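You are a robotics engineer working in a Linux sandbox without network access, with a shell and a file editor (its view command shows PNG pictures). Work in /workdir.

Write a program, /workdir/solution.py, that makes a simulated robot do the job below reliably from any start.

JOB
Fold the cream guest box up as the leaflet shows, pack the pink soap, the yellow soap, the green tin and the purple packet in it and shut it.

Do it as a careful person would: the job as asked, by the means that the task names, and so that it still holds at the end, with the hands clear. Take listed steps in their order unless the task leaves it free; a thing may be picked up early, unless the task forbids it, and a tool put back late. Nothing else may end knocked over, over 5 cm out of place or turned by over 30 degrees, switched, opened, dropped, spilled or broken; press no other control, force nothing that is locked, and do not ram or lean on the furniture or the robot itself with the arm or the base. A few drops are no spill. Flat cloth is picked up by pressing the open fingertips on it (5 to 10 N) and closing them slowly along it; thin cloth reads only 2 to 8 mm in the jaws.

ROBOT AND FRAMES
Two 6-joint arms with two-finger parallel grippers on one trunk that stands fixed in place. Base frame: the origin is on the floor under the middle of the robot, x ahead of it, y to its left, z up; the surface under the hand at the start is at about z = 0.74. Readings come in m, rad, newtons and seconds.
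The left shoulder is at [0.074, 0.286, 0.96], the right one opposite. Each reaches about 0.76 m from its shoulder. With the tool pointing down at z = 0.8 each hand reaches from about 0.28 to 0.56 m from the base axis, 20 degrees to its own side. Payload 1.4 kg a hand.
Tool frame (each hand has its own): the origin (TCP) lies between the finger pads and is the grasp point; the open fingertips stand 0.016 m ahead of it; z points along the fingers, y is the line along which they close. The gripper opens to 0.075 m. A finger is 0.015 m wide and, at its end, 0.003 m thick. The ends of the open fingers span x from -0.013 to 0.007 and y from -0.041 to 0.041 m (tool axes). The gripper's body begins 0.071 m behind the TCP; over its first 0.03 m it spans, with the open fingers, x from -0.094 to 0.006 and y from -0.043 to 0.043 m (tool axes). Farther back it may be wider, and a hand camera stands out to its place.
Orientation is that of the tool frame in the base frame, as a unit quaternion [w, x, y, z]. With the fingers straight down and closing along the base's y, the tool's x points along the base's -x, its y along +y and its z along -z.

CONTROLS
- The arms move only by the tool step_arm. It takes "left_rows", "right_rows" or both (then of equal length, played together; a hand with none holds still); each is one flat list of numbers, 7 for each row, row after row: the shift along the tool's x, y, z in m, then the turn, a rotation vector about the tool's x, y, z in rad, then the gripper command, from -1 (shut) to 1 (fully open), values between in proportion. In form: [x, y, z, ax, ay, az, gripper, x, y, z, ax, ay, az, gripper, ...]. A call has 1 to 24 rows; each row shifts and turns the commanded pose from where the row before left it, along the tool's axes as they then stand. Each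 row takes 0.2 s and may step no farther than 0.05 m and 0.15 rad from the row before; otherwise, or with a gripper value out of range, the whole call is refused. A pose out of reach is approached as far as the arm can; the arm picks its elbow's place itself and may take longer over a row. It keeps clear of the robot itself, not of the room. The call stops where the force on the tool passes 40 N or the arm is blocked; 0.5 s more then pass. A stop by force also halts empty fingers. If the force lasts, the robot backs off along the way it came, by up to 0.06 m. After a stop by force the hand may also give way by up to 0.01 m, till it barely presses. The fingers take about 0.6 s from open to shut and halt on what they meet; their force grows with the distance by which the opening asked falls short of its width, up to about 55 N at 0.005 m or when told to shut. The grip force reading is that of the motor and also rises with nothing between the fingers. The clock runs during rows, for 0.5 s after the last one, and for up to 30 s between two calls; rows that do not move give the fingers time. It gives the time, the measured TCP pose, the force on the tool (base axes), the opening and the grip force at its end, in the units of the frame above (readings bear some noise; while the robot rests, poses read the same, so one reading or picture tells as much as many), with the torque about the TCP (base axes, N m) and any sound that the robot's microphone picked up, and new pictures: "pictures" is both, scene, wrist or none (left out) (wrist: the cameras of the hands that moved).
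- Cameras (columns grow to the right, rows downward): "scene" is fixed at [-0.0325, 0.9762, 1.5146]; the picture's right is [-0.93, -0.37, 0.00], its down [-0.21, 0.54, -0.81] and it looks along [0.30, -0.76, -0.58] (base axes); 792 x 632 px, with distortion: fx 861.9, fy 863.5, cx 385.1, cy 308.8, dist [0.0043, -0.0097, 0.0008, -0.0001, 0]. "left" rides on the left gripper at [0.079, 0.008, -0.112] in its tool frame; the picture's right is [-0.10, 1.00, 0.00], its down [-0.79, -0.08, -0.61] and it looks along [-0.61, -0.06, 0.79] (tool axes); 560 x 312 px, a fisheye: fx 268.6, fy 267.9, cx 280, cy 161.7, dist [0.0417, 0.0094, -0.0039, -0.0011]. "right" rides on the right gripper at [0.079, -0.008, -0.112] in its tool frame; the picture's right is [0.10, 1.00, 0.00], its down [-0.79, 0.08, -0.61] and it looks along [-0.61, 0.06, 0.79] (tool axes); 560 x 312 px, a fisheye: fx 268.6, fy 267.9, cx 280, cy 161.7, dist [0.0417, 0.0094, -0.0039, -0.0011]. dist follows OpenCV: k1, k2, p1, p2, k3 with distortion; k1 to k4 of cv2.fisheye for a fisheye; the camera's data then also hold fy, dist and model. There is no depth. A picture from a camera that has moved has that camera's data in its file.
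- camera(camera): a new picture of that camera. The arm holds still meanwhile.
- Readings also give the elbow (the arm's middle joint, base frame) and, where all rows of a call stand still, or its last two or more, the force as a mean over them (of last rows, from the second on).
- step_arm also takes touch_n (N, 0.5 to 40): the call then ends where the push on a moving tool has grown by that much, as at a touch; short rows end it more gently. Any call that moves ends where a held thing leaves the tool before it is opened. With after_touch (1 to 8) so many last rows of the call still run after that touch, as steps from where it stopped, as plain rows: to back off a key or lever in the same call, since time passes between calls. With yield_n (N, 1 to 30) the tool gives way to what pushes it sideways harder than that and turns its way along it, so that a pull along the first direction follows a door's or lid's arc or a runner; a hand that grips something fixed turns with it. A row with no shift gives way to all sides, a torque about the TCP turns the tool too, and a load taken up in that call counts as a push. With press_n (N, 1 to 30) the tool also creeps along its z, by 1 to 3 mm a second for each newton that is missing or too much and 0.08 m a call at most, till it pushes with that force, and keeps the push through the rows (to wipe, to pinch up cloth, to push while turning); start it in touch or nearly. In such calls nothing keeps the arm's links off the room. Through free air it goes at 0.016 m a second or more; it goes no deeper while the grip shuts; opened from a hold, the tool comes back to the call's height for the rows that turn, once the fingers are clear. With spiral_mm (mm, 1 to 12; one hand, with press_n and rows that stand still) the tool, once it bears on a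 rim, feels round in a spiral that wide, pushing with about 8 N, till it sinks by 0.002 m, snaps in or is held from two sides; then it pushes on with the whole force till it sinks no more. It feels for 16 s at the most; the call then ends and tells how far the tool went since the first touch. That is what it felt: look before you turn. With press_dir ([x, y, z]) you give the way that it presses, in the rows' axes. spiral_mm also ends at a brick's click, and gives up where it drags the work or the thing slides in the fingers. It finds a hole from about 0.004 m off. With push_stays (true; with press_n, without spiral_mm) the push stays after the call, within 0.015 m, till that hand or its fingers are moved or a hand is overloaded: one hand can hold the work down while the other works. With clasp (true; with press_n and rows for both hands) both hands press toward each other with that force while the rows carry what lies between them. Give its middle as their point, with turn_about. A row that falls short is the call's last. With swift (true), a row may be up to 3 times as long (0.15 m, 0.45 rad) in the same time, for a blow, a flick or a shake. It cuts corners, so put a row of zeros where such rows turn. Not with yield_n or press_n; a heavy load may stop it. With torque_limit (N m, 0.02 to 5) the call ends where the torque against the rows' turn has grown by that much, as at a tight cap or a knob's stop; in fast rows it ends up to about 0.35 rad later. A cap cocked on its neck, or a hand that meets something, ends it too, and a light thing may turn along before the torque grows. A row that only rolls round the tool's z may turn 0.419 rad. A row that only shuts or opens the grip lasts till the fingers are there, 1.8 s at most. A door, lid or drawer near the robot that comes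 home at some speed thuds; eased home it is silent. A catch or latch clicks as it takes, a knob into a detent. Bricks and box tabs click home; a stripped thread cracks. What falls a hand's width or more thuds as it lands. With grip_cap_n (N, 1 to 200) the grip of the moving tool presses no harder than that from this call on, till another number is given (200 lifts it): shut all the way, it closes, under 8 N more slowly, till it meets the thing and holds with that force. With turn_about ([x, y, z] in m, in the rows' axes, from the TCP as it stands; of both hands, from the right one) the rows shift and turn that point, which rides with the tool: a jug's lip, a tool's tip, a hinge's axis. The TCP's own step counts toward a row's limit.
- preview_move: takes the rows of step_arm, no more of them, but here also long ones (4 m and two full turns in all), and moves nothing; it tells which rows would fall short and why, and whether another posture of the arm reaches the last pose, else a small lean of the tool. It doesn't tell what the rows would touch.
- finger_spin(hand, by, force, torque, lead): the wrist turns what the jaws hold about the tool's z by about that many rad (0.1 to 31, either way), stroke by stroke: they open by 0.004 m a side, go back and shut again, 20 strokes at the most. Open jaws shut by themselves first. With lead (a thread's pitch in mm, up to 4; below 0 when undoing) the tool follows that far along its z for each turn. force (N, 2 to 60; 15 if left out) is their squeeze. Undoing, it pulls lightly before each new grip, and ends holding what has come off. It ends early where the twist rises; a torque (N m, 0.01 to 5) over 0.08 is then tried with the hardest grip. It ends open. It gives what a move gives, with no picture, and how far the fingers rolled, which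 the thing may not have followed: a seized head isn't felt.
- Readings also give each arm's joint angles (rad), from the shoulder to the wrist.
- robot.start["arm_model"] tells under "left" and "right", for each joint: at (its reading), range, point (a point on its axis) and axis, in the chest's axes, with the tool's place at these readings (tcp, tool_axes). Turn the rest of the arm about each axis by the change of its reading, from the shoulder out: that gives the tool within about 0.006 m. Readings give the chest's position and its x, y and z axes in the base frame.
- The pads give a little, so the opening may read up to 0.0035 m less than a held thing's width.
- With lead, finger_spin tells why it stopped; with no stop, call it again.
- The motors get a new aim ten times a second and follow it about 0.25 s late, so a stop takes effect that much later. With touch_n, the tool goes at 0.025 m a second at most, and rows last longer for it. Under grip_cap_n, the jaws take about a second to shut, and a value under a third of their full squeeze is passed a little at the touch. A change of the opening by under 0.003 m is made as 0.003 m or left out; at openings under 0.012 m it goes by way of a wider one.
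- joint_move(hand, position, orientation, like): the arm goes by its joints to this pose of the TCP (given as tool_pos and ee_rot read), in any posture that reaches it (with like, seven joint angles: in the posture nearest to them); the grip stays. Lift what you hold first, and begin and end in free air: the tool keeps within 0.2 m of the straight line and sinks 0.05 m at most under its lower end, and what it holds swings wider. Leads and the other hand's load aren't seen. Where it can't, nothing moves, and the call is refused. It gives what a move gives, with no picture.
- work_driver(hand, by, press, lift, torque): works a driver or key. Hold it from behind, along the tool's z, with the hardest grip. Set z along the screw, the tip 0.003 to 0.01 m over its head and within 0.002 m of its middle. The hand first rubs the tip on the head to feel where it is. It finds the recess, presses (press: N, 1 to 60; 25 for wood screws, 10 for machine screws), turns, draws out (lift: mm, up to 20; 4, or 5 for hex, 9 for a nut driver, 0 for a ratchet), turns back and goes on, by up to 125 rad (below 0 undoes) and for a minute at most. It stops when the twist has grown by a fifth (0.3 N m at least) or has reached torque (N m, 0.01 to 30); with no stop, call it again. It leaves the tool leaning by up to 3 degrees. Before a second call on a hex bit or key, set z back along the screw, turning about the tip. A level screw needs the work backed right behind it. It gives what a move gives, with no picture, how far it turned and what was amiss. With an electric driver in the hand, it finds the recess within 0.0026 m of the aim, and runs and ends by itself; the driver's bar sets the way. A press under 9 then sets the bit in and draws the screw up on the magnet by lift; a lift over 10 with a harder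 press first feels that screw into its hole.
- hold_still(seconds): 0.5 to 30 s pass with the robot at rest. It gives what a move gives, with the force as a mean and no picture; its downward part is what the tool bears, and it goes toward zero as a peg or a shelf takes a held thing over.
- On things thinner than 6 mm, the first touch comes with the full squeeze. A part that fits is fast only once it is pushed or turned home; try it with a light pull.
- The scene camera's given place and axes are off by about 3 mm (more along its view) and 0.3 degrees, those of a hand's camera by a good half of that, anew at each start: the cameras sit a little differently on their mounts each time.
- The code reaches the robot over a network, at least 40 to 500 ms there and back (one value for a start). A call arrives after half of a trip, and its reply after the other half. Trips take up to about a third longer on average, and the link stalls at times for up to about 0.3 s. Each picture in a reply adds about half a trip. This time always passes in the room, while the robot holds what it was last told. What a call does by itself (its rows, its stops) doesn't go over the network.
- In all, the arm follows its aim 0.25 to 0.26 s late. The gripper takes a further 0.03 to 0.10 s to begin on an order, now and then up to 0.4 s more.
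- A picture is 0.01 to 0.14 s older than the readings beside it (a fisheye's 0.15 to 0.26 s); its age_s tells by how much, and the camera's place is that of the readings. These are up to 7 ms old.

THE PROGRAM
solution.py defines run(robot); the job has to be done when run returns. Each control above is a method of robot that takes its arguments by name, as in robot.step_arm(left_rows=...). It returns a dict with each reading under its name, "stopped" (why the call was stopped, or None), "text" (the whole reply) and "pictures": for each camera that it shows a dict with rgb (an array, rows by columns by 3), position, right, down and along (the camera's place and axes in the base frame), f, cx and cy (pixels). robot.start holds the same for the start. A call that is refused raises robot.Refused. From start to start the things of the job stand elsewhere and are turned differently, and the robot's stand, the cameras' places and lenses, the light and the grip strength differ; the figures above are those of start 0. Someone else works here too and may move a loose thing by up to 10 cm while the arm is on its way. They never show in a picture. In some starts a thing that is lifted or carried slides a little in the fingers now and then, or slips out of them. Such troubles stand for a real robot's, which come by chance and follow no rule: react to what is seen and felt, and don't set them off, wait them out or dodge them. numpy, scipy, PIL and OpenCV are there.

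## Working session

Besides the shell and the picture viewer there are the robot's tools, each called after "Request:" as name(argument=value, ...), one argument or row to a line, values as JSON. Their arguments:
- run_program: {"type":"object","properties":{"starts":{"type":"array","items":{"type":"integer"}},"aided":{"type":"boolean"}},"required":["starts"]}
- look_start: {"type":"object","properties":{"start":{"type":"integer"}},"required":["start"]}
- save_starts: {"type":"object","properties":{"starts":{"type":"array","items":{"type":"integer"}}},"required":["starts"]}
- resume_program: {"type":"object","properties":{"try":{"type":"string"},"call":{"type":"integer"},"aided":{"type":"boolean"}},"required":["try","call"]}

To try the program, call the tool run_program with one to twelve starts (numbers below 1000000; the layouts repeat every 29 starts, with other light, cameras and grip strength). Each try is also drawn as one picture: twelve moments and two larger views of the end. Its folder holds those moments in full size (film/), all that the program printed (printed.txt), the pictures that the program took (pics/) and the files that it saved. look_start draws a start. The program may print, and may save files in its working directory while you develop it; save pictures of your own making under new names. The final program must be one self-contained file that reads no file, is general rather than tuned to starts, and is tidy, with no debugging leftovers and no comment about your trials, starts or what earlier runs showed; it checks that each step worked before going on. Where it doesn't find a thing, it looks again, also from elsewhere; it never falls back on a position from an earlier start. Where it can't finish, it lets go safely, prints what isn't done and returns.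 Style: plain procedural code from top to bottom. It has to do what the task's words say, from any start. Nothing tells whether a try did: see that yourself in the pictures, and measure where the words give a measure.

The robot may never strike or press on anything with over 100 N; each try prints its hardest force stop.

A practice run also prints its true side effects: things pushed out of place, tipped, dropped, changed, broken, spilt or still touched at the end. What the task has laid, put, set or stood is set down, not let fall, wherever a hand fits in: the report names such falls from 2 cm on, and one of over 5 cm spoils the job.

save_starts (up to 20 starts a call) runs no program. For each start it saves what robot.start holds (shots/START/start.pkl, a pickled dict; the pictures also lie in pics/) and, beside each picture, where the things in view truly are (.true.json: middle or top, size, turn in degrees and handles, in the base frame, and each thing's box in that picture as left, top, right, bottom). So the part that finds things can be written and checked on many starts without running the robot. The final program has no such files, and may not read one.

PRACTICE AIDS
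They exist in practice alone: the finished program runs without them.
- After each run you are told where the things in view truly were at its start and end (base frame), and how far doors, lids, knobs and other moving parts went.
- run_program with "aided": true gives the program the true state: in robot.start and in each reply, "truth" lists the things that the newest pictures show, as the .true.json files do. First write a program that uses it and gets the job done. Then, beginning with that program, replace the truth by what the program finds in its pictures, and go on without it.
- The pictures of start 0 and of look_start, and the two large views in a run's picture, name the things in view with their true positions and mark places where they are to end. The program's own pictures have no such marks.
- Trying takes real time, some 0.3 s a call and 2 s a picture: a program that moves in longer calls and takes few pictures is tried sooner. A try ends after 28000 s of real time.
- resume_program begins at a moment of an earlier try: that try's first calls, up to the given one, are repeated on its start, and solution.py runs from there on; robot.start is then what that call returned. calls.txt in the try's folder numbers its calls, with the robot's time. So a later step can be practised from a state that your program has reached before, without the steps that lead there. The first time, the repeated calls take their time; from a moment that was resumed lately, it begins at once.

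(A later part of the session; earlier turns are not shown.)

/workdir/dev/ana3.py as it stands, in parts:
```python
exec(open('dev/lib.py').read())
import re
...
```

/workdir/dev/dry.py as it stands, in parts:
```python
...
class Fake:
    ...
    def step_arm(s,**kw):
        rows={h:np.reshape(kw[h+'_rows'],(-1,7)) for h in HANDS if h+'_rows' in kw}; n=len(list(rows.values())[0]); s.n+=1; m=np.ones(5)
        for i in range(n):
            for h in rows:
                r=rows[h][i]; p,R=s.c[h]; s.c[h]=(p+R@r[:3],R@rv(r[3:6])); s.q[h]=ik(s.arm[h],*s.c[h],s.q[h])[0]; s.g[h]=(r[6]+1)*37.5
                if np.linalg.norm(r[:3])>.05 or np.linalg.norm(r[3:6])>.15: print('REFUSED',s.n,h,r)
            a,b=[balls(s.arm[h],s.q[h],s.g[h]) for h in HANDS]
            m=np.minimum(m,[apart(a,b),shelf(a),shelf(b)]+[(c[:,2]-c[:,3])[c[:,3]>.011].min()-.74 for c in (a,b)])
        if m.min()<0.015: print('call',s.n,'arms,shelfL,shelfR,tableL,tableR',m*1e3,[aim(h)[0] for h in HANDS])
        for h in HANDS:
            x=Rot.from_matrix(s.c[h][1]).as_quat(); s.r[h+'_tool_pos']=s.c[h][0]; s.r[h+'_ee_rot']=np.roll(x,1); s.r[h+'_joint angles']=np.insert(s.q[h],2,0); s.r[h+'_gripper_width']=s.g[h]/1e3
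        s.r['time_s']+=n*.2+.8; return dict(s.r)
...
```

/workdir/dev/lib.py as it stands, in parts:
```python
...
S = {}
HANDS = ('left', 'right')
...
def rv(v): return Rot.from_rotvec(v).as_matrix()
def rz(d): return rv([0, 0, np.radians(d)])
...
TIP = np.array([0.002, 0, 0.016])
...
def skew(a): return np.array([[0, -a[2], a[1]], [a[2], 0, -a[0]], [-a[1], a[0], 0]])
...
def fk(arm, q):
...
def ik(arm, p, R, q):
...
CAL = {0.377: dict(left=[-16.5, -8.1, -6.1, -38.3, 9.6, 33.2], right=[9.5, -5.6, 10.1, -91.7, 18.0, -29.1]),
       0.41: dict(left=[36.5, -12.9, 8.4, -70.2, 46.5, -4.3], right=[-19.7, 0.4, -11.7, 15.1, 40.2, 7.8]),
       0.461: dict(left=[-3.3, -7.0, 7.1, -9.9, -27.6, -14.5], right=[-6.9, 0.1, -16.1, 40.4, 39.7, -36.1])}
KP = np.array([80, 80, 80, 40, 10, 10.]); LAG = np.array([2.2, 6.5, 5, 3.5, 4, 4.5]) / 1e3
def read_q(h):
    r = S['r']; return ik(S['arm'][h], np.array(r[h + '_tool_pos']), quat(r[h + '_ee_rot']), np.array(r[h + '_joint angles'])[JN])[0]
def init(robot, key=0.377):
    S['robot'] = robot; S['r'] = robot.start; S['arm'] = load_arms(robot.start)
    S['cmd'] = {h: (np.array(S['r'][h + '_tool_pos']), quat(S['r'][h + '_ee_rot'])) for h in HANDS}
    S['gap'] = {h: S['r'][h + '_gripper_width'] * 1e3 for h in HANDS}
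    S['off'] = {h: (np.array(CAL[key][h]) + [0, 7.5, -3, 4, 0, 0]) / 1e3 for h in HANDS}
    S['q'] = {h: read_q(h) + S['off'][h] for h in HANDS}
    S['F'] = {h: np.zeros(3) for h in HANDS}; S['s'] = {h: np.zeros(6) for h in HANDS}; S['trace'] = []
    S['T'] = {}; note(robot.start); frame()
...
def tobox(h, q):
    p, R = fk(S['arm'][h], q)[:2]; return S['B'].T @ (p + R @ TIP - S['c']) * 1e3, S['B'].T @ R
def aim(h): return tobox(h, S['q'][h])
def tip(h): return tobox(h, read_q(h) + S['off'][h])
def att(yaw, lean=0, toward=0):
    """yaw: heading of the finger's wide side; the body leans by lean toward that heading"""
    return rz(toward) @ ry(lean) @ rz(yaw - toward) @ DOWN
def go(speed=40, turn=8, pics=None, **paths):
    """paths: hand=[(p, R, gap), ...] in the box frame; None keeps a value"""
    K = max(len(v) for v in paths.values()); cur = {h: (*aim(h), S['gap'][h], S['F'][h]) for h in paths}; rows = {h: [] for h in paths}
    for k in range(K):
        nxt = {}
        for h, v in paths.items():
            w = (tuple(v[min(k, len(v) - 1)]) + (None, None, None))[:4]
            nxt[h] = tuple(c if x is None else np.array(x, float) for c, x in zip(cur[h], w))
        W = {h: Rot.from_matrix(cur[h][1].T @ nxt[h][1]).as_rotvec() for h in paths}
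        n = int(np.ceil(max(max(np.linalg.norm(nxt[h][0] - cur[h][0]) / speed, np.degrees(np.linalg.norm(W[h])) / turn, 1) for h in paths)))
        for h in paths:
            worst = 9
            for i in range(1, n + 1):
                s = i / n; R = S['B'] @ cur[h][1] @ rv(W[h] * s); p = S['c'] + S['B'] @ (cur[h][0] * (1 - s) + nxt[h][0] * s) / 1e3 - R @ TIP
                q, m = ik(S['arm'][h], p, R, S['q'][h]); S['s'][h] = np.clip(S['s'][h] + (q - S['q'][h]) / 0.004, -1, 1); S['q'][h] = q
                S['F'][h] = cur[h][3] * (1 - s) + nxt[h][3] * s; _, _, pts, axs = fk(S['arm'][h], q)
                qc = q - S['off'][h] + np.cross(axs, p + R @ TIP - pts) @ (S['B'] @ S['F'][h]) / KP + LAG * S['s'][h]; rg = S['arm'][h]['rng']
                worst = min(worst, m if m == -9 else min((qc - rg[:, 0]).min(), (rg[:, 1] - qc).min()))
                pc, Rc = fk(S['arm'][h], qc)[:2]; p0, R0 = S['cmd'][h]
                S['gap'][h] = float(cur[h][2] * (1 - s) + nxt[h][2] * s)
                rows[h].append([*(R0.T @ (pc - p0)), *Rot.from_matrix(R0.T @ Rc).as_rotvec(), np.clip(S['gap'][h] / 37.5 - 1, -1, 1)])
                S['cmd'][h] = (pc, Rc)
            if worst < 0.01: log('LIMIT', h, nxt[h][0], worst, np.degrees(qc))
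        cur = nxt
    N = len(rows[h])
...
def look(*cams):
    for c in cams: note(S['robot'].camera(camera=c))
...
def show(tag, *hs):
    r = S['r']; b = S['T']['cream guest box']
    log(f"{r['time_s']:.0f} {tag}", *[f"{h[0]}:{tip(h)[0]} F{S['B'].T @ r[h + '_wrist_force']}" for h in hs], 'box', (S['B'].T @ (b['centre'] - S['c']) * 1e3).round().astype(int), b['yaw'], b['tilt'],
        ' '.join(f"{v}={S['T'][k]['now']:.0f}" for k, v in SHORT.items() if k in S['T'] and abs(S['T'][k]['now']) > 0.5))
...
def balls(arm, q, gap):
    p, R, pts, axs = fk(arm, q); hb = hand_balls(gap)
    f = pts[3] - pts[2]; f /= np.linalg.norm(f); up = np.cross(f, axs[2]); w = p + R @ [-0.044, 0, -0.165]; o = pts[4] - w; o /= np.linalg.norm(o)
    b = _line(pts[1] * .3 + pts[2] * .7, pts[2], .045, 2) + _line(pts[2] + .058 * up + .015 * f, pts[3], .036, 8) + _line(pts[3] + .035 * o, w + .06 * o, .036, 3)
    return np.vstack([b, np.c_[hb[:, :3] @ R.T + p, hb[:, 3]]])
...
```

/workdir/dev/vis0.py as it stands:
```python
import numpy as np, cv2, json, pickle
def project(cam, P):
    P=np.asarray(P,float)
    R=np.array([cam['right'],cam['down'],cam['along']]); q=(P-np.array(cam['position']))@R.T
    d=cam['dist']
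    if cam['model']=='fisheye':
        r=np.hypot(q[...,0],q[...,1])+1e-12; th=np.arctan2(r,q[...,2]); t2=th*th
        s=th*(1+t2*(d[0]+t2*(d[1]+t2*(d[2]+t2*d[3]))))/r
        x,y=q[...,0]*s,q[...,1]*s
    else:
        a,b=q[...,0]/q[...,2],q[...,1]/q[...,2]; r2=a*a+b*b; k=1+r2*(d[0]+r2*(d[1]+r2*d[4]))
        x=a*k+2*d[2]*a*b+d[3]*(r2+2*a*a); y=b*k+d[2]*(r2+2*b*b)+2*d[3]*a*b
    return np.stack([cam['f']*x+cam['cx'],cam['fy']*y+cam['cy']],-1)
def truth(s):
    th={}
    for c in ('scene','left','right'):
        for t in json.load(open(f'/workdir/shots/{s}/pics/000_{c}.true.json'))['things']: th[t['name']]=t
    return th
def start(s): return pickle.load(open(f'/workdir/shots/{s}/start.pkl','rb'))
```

```bash
cd /workdir
python3 - <<'E'
s=open('dev/lib.py').read()
a=s.index('CAL = {'); b=s.index('KP = ')
s=s[:a]+'''CAL = {0.377: dict(left=[-4.4, 1.4, 5.5, -50.3, 0.5, 44.3, -10.2, -1.1, 0.5, 2.2, -18.0], right=[-2.2, -0.9, 8.0, -95.9, -2.7, -24.8, -20.1, -0.1, 2.1, -12.5, -20.5]),
       0.41: dict(left=[6.7, -5.7, 7.0, -75.3, 37.1, -1.9, -15.5, -4.3, 1.1, 6.6, -11.4], right=[9.6, -12.6, 4.8, 7.9, 28.3, 12.8, 4.8, -0.6, -1.7, -8.6, -10.3]),
       0.461: dict(left=[-11.6, -9.2, 5.5, -7.3, -36.6, -11.3, -0.3, 0.2, -2.1, 6.6, -8.9], right=[5.5, -8.4, 4.5, 30.5, 28.7, -42.3, 9.1, 2.9, -1.9, -6.1, -12.9]),
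       0.403: dict(left=[-8.5, 0.9, 7.2, -22.8, -8.3, -13.4, -3.5, -4.0, -0.1, 8.4, -18.5], right=[0.9, -3.6, 5.0, -5.2, -17.0, -2.1, 2.9, -4.2, -2.1, -8.5, -16.6])}
FLEX = np.array([0, .74, .74, 5, 5, 0]) / 1e3; PLAY = np.array([1.5, .6, .5, .3, 0, 0]) / 1e3
def sag(arm, q):
    p, R, pts, axs = fk(arm, q)
    cm = np.array([(pts[1] + pts[2]) / 2, (pts[2] + pts[3]) / 2, pts[3], pts[4], pts[5] + R[:, 2] * 0.03]); w = 9.81 * np.array([1.47, 0.98, 0.47, 0.4, 0.7])
    lever = np.array([w[max(j - 1, 0):] @ (cm[max(j - 1, 0):] - pts[j]) for j in range(6)])
    return FLEX * (lever[:, 0] * axs[:, 1] - lever[:, 1] * axs[:, 0])
def true_arm(arm, y):
    Rb = rv([y[9], y[10], 0]); o = arm['pt'][0]; ax = arm['ax'] @ Rb.T; K = np.array([skew(a) for a in ax])
    return dict(arm, at=arm['at'] - y[:6], pt=(arm['pt'] - o) @ Rb.T + o + y[6:9], ax=ax, K=K, K2=K @ K, tcp=Rb @ (arm['tcp'] - o) + o + y[6:9], R=Rb @ arm['R'])
'''+s[b:]
s=s.replace("""    S['off'] = {h: (np.array(CAL[key][h]) + [0, 7.5, -3, 4, 0, 0]) / 1e3 for h in HANDS}
""","""    S['true'] = {h: true_arm(S['arm'][h], np.array(CAL[key][h]) / 1e3) for h in HANDS}
    S['off'] = {h: sag(S['arm'][h], read_q(h)) for h in HANDS}
""")
s=s.replace("p, R = fk(S['arm'][h], q)[:2]; return","p, R = fk(S['true'][h], q)[:2]; return").replace("q, m = ik(S['arm'][h], p, R","q, m = ik(S['true'][h], p, R").replace("pts, axs = fk(S['arm'][h], q)\n","pts, axs = fk(S['true'][h], q)\n")
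s=s.replace("qc = q - S['off'][h] + np.cross(axs, p + R @ TIP - pts) @ (S['B'] @ S['F'][h]) / KP +","tau = np.cross(axs, p + R @ TIP - pts) @ (S['B'] @ S['F'][h]); S['off'][h] = sag(S['arm'][h], q) - FLEX * tau - PLAY * S['s'][h]\n                qc = q - S['off'][h] + tau / KP +")
s=s.replace("'box', (S['B'].T @ (b['centre'] - S['c']) * 1e3).round().astype(int), b['yaw'], b['tilt'],","*(['box', d.round().astype(int), b['yaw'], b['tilt']] if abs(d).max() > 2.1 or abs(rz(b['yaw']) - S['B']).max() > .02 else []),").replace("r = S['r']; b = S['T']['cream guest box']\n","r = S['r']; b = S['T']['cream guest box']; d = S['B'].T @ (b['centre'] - S['c']) * 1e3\n")
s=s.replace("""f"{h[0]}:{tip(h)[0]} F{S['B'].T @ r[h + '_wrist_force']}" for""","""h[0] + ':' + ','.join(f'{x:.1f}' for x in tip(h)[0]) + ' F' + ','.join(f'{x:.0f}' for x in S['B'].T @ r[h + '_wrist_force']) for""")
open('dev/lib.py','w').write(s)
s=open('dev/dry.py').read()
s=s.replace("a,b=[balls(s.arm[h],s.q[h],s.g[h]) for h in HANDS]","a,b=[balls(S['true'][h],s.q[h]+S['q'][h]-qe[h],s.g[h]) for h in HANDS]").replace("        for i in range(n):","        qe={h:ik(s.arm[h],*S['cmd'][h],S['q'][h])[0] for h in HANDS}\n        for i in range(n):").replace("m.min()<0.015","m.min()<0.008")
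open('dev/dry.py','w').write(s)
E
cat > dev/e3.py <<'E'
def run(robot):
    init(robot,0.41); N=None
    go(left=[([-133,10,80],att(-90,20,180),0)]); go(right=[([45,-45,80],att(0,35,-90),0)])
    go(right=[([45,-45,15],),([45,-45,3],),(N,N,N,[0,0,-12])],left=[([-133,30,15],)])
    for R,gap in ((att(-90,0,180),0),(att(-90,15,180),0),(att(-90,35,180),0),(att(-90,-15,180),0),(att(-90,0,180),30),(att(-90,35,180),30),(att(0,0,180),0)):
        o=R[:,1]*gap/2*np.sign(R[0,1])
        go(left=[(o+[-133,30,15],R,gap)]); go(left=[(o+[-133,30,0],N,N,[0,0,-1])],speed=4); show('down','left')
        for f in (1,4):
            go(left=[(o+[-127,30,0],N,N,[f,0,-1])],speed=2); show(f'in {f}','left')
        look('left')
        for x,z,f in ((-127,3,4),(-127,7,4)):
            go(left=[(o+[x,30,z],N,N,[f,0,0])],speed=2); show(f'lift {x} {z}','left')
        go(left=[(o+[-140,30,15],N,N,[0,0,0])]); show('back')
    pickle.dump((S['arm'],S['trace']),open('trace.pkl','wb'))
E
cat dev/lib.py dev/e3.py > solution.py; python3 dev/dry.py 6 | tail -5
```

```text
call 22 arms,shelfL,shelfR,tableL,tableR [109.8   3.4 213.   37.5  40.6] [array([-127.,   30.,    3.]), array([ 45., -45.,   3.])]
call 23 arms,shelfL,shelfR,tableL,tableR [109.4   6.7 213.   41.9  40.6] [array([-127.,   30.,    7.]), array([ 45., -45.,   3.])]
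call 24 arms,shelfL,shelfR,tableL,tableR [120.5  -0.  213.   52.6  40.6] [array([-140.,   30.,   15.]), array([ 45., -45.,   3.])]
call 46 arms,shelfL,shelfR,tableL,tableR [ 58.6   7.1 213.   56.6  40.6] [array([-133.,   30.,   15.]), array([ 45., -45.,   3.])]
calls 52 time 73
```

Request:
run_program(
  starts=[6],
  aided=true,
)

```text
start 6: the program crashed; ended at 5 s after 3 calls; force stops 0; side effects: none; picture: runs/011_start6/film.png
truly, at the start (base frame, m): cream guest box middle [0.41, 0.105, 0.741], turned 7.0 degrees; pink soap middle [0.299, -0.165, 0.756], turned -81.0 degrees; cream guest box inside top [0.409, 0.107, 0.743], turned 7.0 degrees; yellow soap middle [0.313, -0.248, 0.756], turned -81.0 degrees; green tin middle [0.374, -0.153, 0.755], turned -81.0 degrees; purple packet middle [0.388, -0.236, 0.756], turned -81.0 degrees; cream guest box left side middle [0.304, 0.093, 0.741], turned to 0.0 degrees (shut 90.0, open 0.0); cream guest box left front ear middle [0.315, 0.006, 0.741], turned to -0.0 degrees (shut 90.0, open 0.0); cream guest box left back ear middle [0.294, 0.178, 0.741], turned to 0.0 degrees (shut 90.0, open 0.0); cream guest box front wall middle [0.42, 0.02, 0.741], turned to -0.0 degrees (shut 90.0, open 0.0); cream guest box wall top middle [0.422, -0.003, 0.741], turned to -0.0 degrees (shut 90.0, open 0.0); cream guest box inner wall middle [0.425, -0.025, 0.741], turned to 0.0 degrees (shut 90.0, open 0.0); cream guest box back wall middle [0.399, 0.191, 0.741], turned to -0.0 degrees (shut 90.0, open 0.0); cherry wood tray middle [0.343, -0.2, 0.746], turned -81.0 degrees; cream guest box left lid wing middle [0.294, 0.262, 0.741], turned to 0.0 degrees (shut 90.0, open 0.0); cream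 guest box lid middle [0.39, 0.271, 0.741], turned to 0.0 degrees (shut 90.0, open 0.0)
truly, at the end (base frame, m): cream guest box middle [0.41, 0.105, 0.741], turned 7.0 degrees; pink soap middle [0.299, -0.165, 0.756], turned -81.0 degrees; cream guest box inside top [0.409, 0.107, 0.743], turned 7.0 degrees; yellow soap middle [0.313, -0.248, 0.756], turned -81.0 degrees; green tin middle [0.374, -0.153, 0.755], turned -81.0 degrees; purple packet middle [0.388, -0.236, 0.756], turned -81.0 degrees; cream guest box left side middle [0.304, 0.093, 0.741], turned to 0.0 degrees (shut 90.0, open 0.0); cream guest box front wall middle [0.42, 0.02, 0.741], turned to -0.0 degrees (shut 90.0, open 0.0); cream guest box right front ear middle [0.525, 0.031, 0.741], turned to -0.0 degrees (shut 90.0, open 0.0); cream guest box wall top middle [0.422, -0.003, 0.741], turned to -0.0 degrees (shut 90.0, open 0.0); cream guest box right side middle [0.515, 0.118, 0.741], turned to 0.0 degrees (shut 90.0, open 0.0); cream guest box left back ear middle [0.294, 0.178, 0.741], turned to 0.0 degrees (shut 90.0, open 0.0); cream guest box inner wall middle [0.425, -0.025, 0.741], turned to 0.0 degrees (shut 90.0, open 0.0); cream guest box left front ear middle [0.315, 0.006, 0.741], turned to -0.0 degrees (shut 90.0, open 0.0); cream guest box back wall middle [0.399, 0.191, 0.741], turned to -0.0 degrees (shut 90.0, open 0.0); cream guest box right back ear middle [0.505, 0.203, 0.741], turned to 0.0 degrees (shut 90.0, open 0.0)
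truly, parts that move: cream guest box left side turns from 90 (shut) to 0 (open) degrees: 0 at the start, 0 to 0 on the way, 0 at the end; cream guest box left front ear turns from 90 (shut) to 0 (open) degrees: -0 at the start, -0 to -0 on the way, -0 at the end; cream guest box left back ear turns from 90 (shut) to 0 (open) degrees: 0 at the start, 0 to 0 on the way, 0 at the end; cream guest box front wall turns from 90 (shut) to 0 (open) degrees: -0 at the start, -0 to -0 on the way, -0 at the end; cream guest box wall top turns from 90 (shut) to 0 (open) degrees: -0 at the start, -0 to -0 on the way, -0 at the end; cream guest box inner wall turns from 90 (shut) to 0 (open) degrees: 0 at the start, 0 to 0 on the way, 0 at the end; cream guest box back wall turns from 90 (shut) to 0 (open) degrees: -0 at the start, -0 to -0 on the way, -0 at the end; cream guest box left lid wing turns from 90 (shut) to 0 (open) degrees: 0 at the start, 0 to 0 on the way, 0 at the end
Traceback (most recent call last):
  File "solution.py", line 142, in run
    go(right=[([45,-45,15],),([45,-45,3],),(N,N,N,[0,0,-12])],left=[([-133,30,15],)])
    ~~^^^^^^^^^^^^^^^^^^^^^^^^^^^^^^^^^^^^^^^^^^^^^^^^^^^^^^^^^^^^^^^^^^^^^^^^^^^^^^^
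  File "solution.py", line 112, in go
    S['r'] = S['robot'].step_arm(**kw); note(S['r'])
             ~~~~~~~~~~~~~~~~~~~^^^^^^
Refused: row 4 steps farther than a row can; nothing moved
```

```bash
cd /workdir; cat $(ls -d runs/* | tail -1)/log.txt
```

```text
cat: runs/011_start6/log.txt: No such file or directory
```

```bash
cd /workdir; sed -i 's|np.degrees(np.linalg.norm(W\[h\])) / turn, 1)|np.degrees(np.linalg.norm(W[h])) / turn, np.linalg.norm(nxt[h][3] - cur[h][3]) / 3, 1)|; s/def go(speed=40, turn=8/def go(speed=36, turn=7.5/' dev/lib.py; sed -i 's/init(robot,0.41)/init(robot,0.461)/; s/att(-90,35,180)/att(-90,35,180)/' dev/e3.py; cat dev/lib.py dev/e3.py > solution.py; python3 dev/dry.py 26 | tail
```

```text
calls 52 time 76
```

Request:
run_program(
  starts=[26],
  aided=true,
)

```text
start 26: the program ran to its end; ended at 72 s after 59 calls; force stops 0; side effects: guest box is still touched; picture: runs/012_start26/film.png
truly, at the start (base frame, m): cream guest box middle [0.461, 0.06, 0.741], turned 4.0 degrees; pink soap middle [0.365, -0.309, 0.756], turned 40.0 degrees; cream guest box inside top [0.46, 0.061, 0.743], turned 4.0 degrees; yellow soap middle [0.429, -0.255, 0.756], turned 40.0 degrees; green tin middle [0.316, -0.251, 0.755], turned 40.0 degrees; purple packet middle [0.38, -0.197, 0.756], turned 40.0 degrees; cream guest box left side middle [0.355, 0.053, 0.741], turned to 0.0 degrees (shut 90.0, open 0.0); cream guest box left front ear middle [0.361, -0.035, 0.741], turned to -0.0 degrees (shut 90.0, open 0.0); cream guest box left back ear middle [0.349, 0.138, 0.741], turned to 0.0 degrees (shut 90.0, open 0.0); cherry wood tray middle [0.372, -0.253, 0.746], turned 40.0 degrees; cream guest box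 left lid wing middle [0.353, 0.223, 0.741], turned to 0.0 degrees (shut 90.0, open 0.0); cream guest box front wall middle [0.466, -0.026, 0.741], turned to -0.0 degrees (shut 90.0, open 0.0); cream guest box back wall middle [0.455, 0.146, 0.741], turned to -0.0 degrees (shut 90.0, open 0.0); cream guest box wall top middle [0.468, -0.049, 0.741], turned to -0.0 degrees (shut 90.0, open 0.0); cream guest box inner wall middle [0.469, -0.072, 0.741], turned to 0.0 degrees (shut 90.0, open 0.0); cream guest box lid middle [0.45, 0.227, 0.741], turned to 0.0 degrees (shut 90.0, open 0.0)
truly, at the end (base frame, m): cream guest box middle [0.463, 0.062, 0.741], turned 2.0 degrees; pink soap middle [0.365, -0.309, 0.756], turned 40.0 degrees; cream guest box inside top [0.463, 0.064, 0.743], turned 2.0 degrees; yellow soap middle [0.429, -0.255, 0.756], turned 40.0 degrees; green tin middle [0.316, -0.251, 0.755], turned 40.0 degrees; purple packet middle [0.38, -0.197, 0.756], turned 40.0 degrees; cream guest box left side middle [0.357, 0.059, 0.742], turned to 1.3 degrees (shut 90.0, open 0.0); cream guest box front wall middle [0.466, -0.024, 0.742], turned to 0.0 degrees (shut 90.0, open 0.0); cream guest box right front ear middle [0.572, -0.021, 0.742], turned to 0.0 degrees (shut 90.0, open 0.0); cream guest box wall top middle [0.467, -0.047, 0.742], turned to -0.0 degrees (shut 90.0, open 0.0); cream guest box left back ear middle [0.355, 0.144, 0.742], turned to 0.0 degrees (shut 90.0, open 0.0); cream guest box right side middle [0.569, 0.066, 0.742], turned to 0.0 degrees (shut 90.0, open 0.0); cream guest box inner wall middle [0.467, -0.069, 0.742], turned to -0.0 degrees (shut 90.0, open 0.0); cream guest box left front ear middle [0.36, -0.028, 0.742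], turned to 0.0 degrees (shut 90.0, open 0.0); cream guest box back wall middle [0.46, 0.149, 0.741], turned to -0.0 degrees (shut 90.0, open 0.0); cream guest box right back ear middle [0.566, 0.151, 0.742], turned to 0.0 degrees (shut 90.0, open 0.0)
truly, parts that move: cream guest box left side turns from 90 (shut) to 0 (open) degrees: 0 at the start, 0 to 3.9 on the way, 1.3 at the end; cream guest box left front ear turns from 90 (shut) to 0 (open) degrees: -0 at the start, -0 to -0 on the way, 0 at the end; cream guest box left back ear turns from 90 (shut) to 0 (open) degrees: 0 at the start, 0 to 0 on the way, 0 at the end; cream guest box left lid wing turns from 90 (shut) to 0 (open) degrees: 0 at the start, 0 to 0 on the way, 0 at the end; cream guest box front wall turns from 90 (shut) to 0 (open) degrees: -0 at the start, -0 to -0 on the way, 0 at the end; cream guest box back wall turns from 90 (shut) to 0 (open) degrees: -0 at the start, -0 to -0 on the way, -0 at the end; cream guest box wall top turns from 90 (shut) to 0 (open) degrees: -0 at the start, -0 to -0 on the way, -0 at the end; cream guest box inner wall turns from 90 (shut) to 0 (open) degrees: 0 at the start, 0 to 0 on the way, -0 at the end
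```

```bash
cd /workdir; cat $(ls -d runs/* | tail -1)/log.txt
```

```text
11 down l:-135.5,31.7,-1.2 F0,-1,7 
12 in 1 l:-127.6,31.3,-0.3 F-2,1,0 
13 in 4 l:-126.8,33.2,0.4 F-5,1,-1 LS=1
14 lift -127 3 l:-126.8,34.0,2.7 F-2,1,-2 LS=4
16 lift -127 7 l:-112.3,31.3,13.6 F-0,-1,0 LS=1
17 back LS=1
19 down l:-136.1,32.8,-0.4 F-2,-1,5 LS=1
21 in 1 l:-126.7,32.2,-0.5 F-2,0,1 LS=1
22 in 4 l:-125.8,32.9,0.2 F-4,0,-0 LS=1
23 lift -127 3 l:-115.9,34.4,8.5 F-1,0,-1 LS=1
24 lift -127 7 l:-111.6,30.0,14.0 F1,-1,-1 LS=1
25 back LS=1
28 down l:-134.0,34.0,0.0 F-3,-0,6 LS=1
29 in 1 l:-126.4,30.8,1.2 F-1,0,0 LS=1
30 in 4 l:-123.0,32.1,2.6 F-3,3,2 
32 lift -127 3 l:-115.9,31.1,11.5 F-0,0,-1 
33 lift -127 7 l:-115.1,30.4,14.4 F-1,0,-3 
34 back 
38 down l:-133.9,31.1,-0.5 F1,-1,6 
39 in 1 l:-128.0,31.2,-0.0 F-3,1,1 
40 in 4 l:-126.6,32.6,0.3 F-0,-2,0 
41 lift -127 3 l:-126.3,33.8,2.6 F-2,1,0 LS=2
42 lift -127 7 l:-110.6,31.7,11.9 F2,-1,0 LS=1
43 back LS=1
46 down l:-120.6,32.7,1.6 F0,-0,6 
47 in 1 l:-115.1,34.2,1.8 F-2,1,1 
48 in 4 l:-99.6,35.1,3.2 F-0,1,1 
50 lift -127 3 l:-95.2,32.1,8.4 F-2,2,-0 
51 lift -127 7 l:-93.5,31.9,12.0 F0,-0,0 
52 back 
55 down l:-122.7,33.6,9.3 F-3,2,8 
56 in 1 l:-116.8,31.6,9.4 F-0,1,1 
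57 in 4 l:-104.2,30.1,15.3 F-1,-0,0 
58 lift -127 3 l:-102.5,29.6,20.8 F0,-1,-2 
60 lift -127 7 l:-102.8,28.9,23.7 F-1,-0,-0 
61 back 
66 down l:-136.2,31.3,-1.3 F-2,1,4 
67 in 1 l:-132.6,31.5,-0.9 F-3,1,1 
68 in 4 l:-131.5,33.0,-0.4 F-1,-2,-0 box [2 2 1] 2.0 0 
70 lift -127 3 l:-118.2,31.2,4.3 F1,-2,-1 box [2 2 1] 2.0 0 LS=1
71 lift -127 7 l:-112.1,28.4,9.8 F-0,-1,0 box [2 2 1] 2.0 0 LS=1
72 back box [2 2 1] 2.0 0 LS=1
```

```bash
cd /workdir && ls dev runs && wc -l dev/*.py
```

```text
dev:
ana.py
ana2.py
ana3.py
ana4.py
base.py
chk.py
dry.py
e1.py
e2.py
e3.py
e4.py
fitcal.py
kin.py
lib.py
vis0.py

runs:
003_start0
004_start0
004_start26
004_start6
004_start7
005_start0
006_start6
007_start6
008_start6
009_start6
010_start6
011_start6
012_start26
   27 dev/ana.py
   27 dev/ana2.py
   15 dev/ana3.py
   19 dev/ana4.py
   36 dev/base.py
   13 dev/chk.py
   30 dev/dry.py
   22 dev/e1.py
   23 dev/e2.py
   14 dev/e3.py
   31 dev/e4.py
   69 dev/fitcal.py
   32 dev/kin.py
  138 dev/lib.py
   19 dev/vis0.py
  515 total
```

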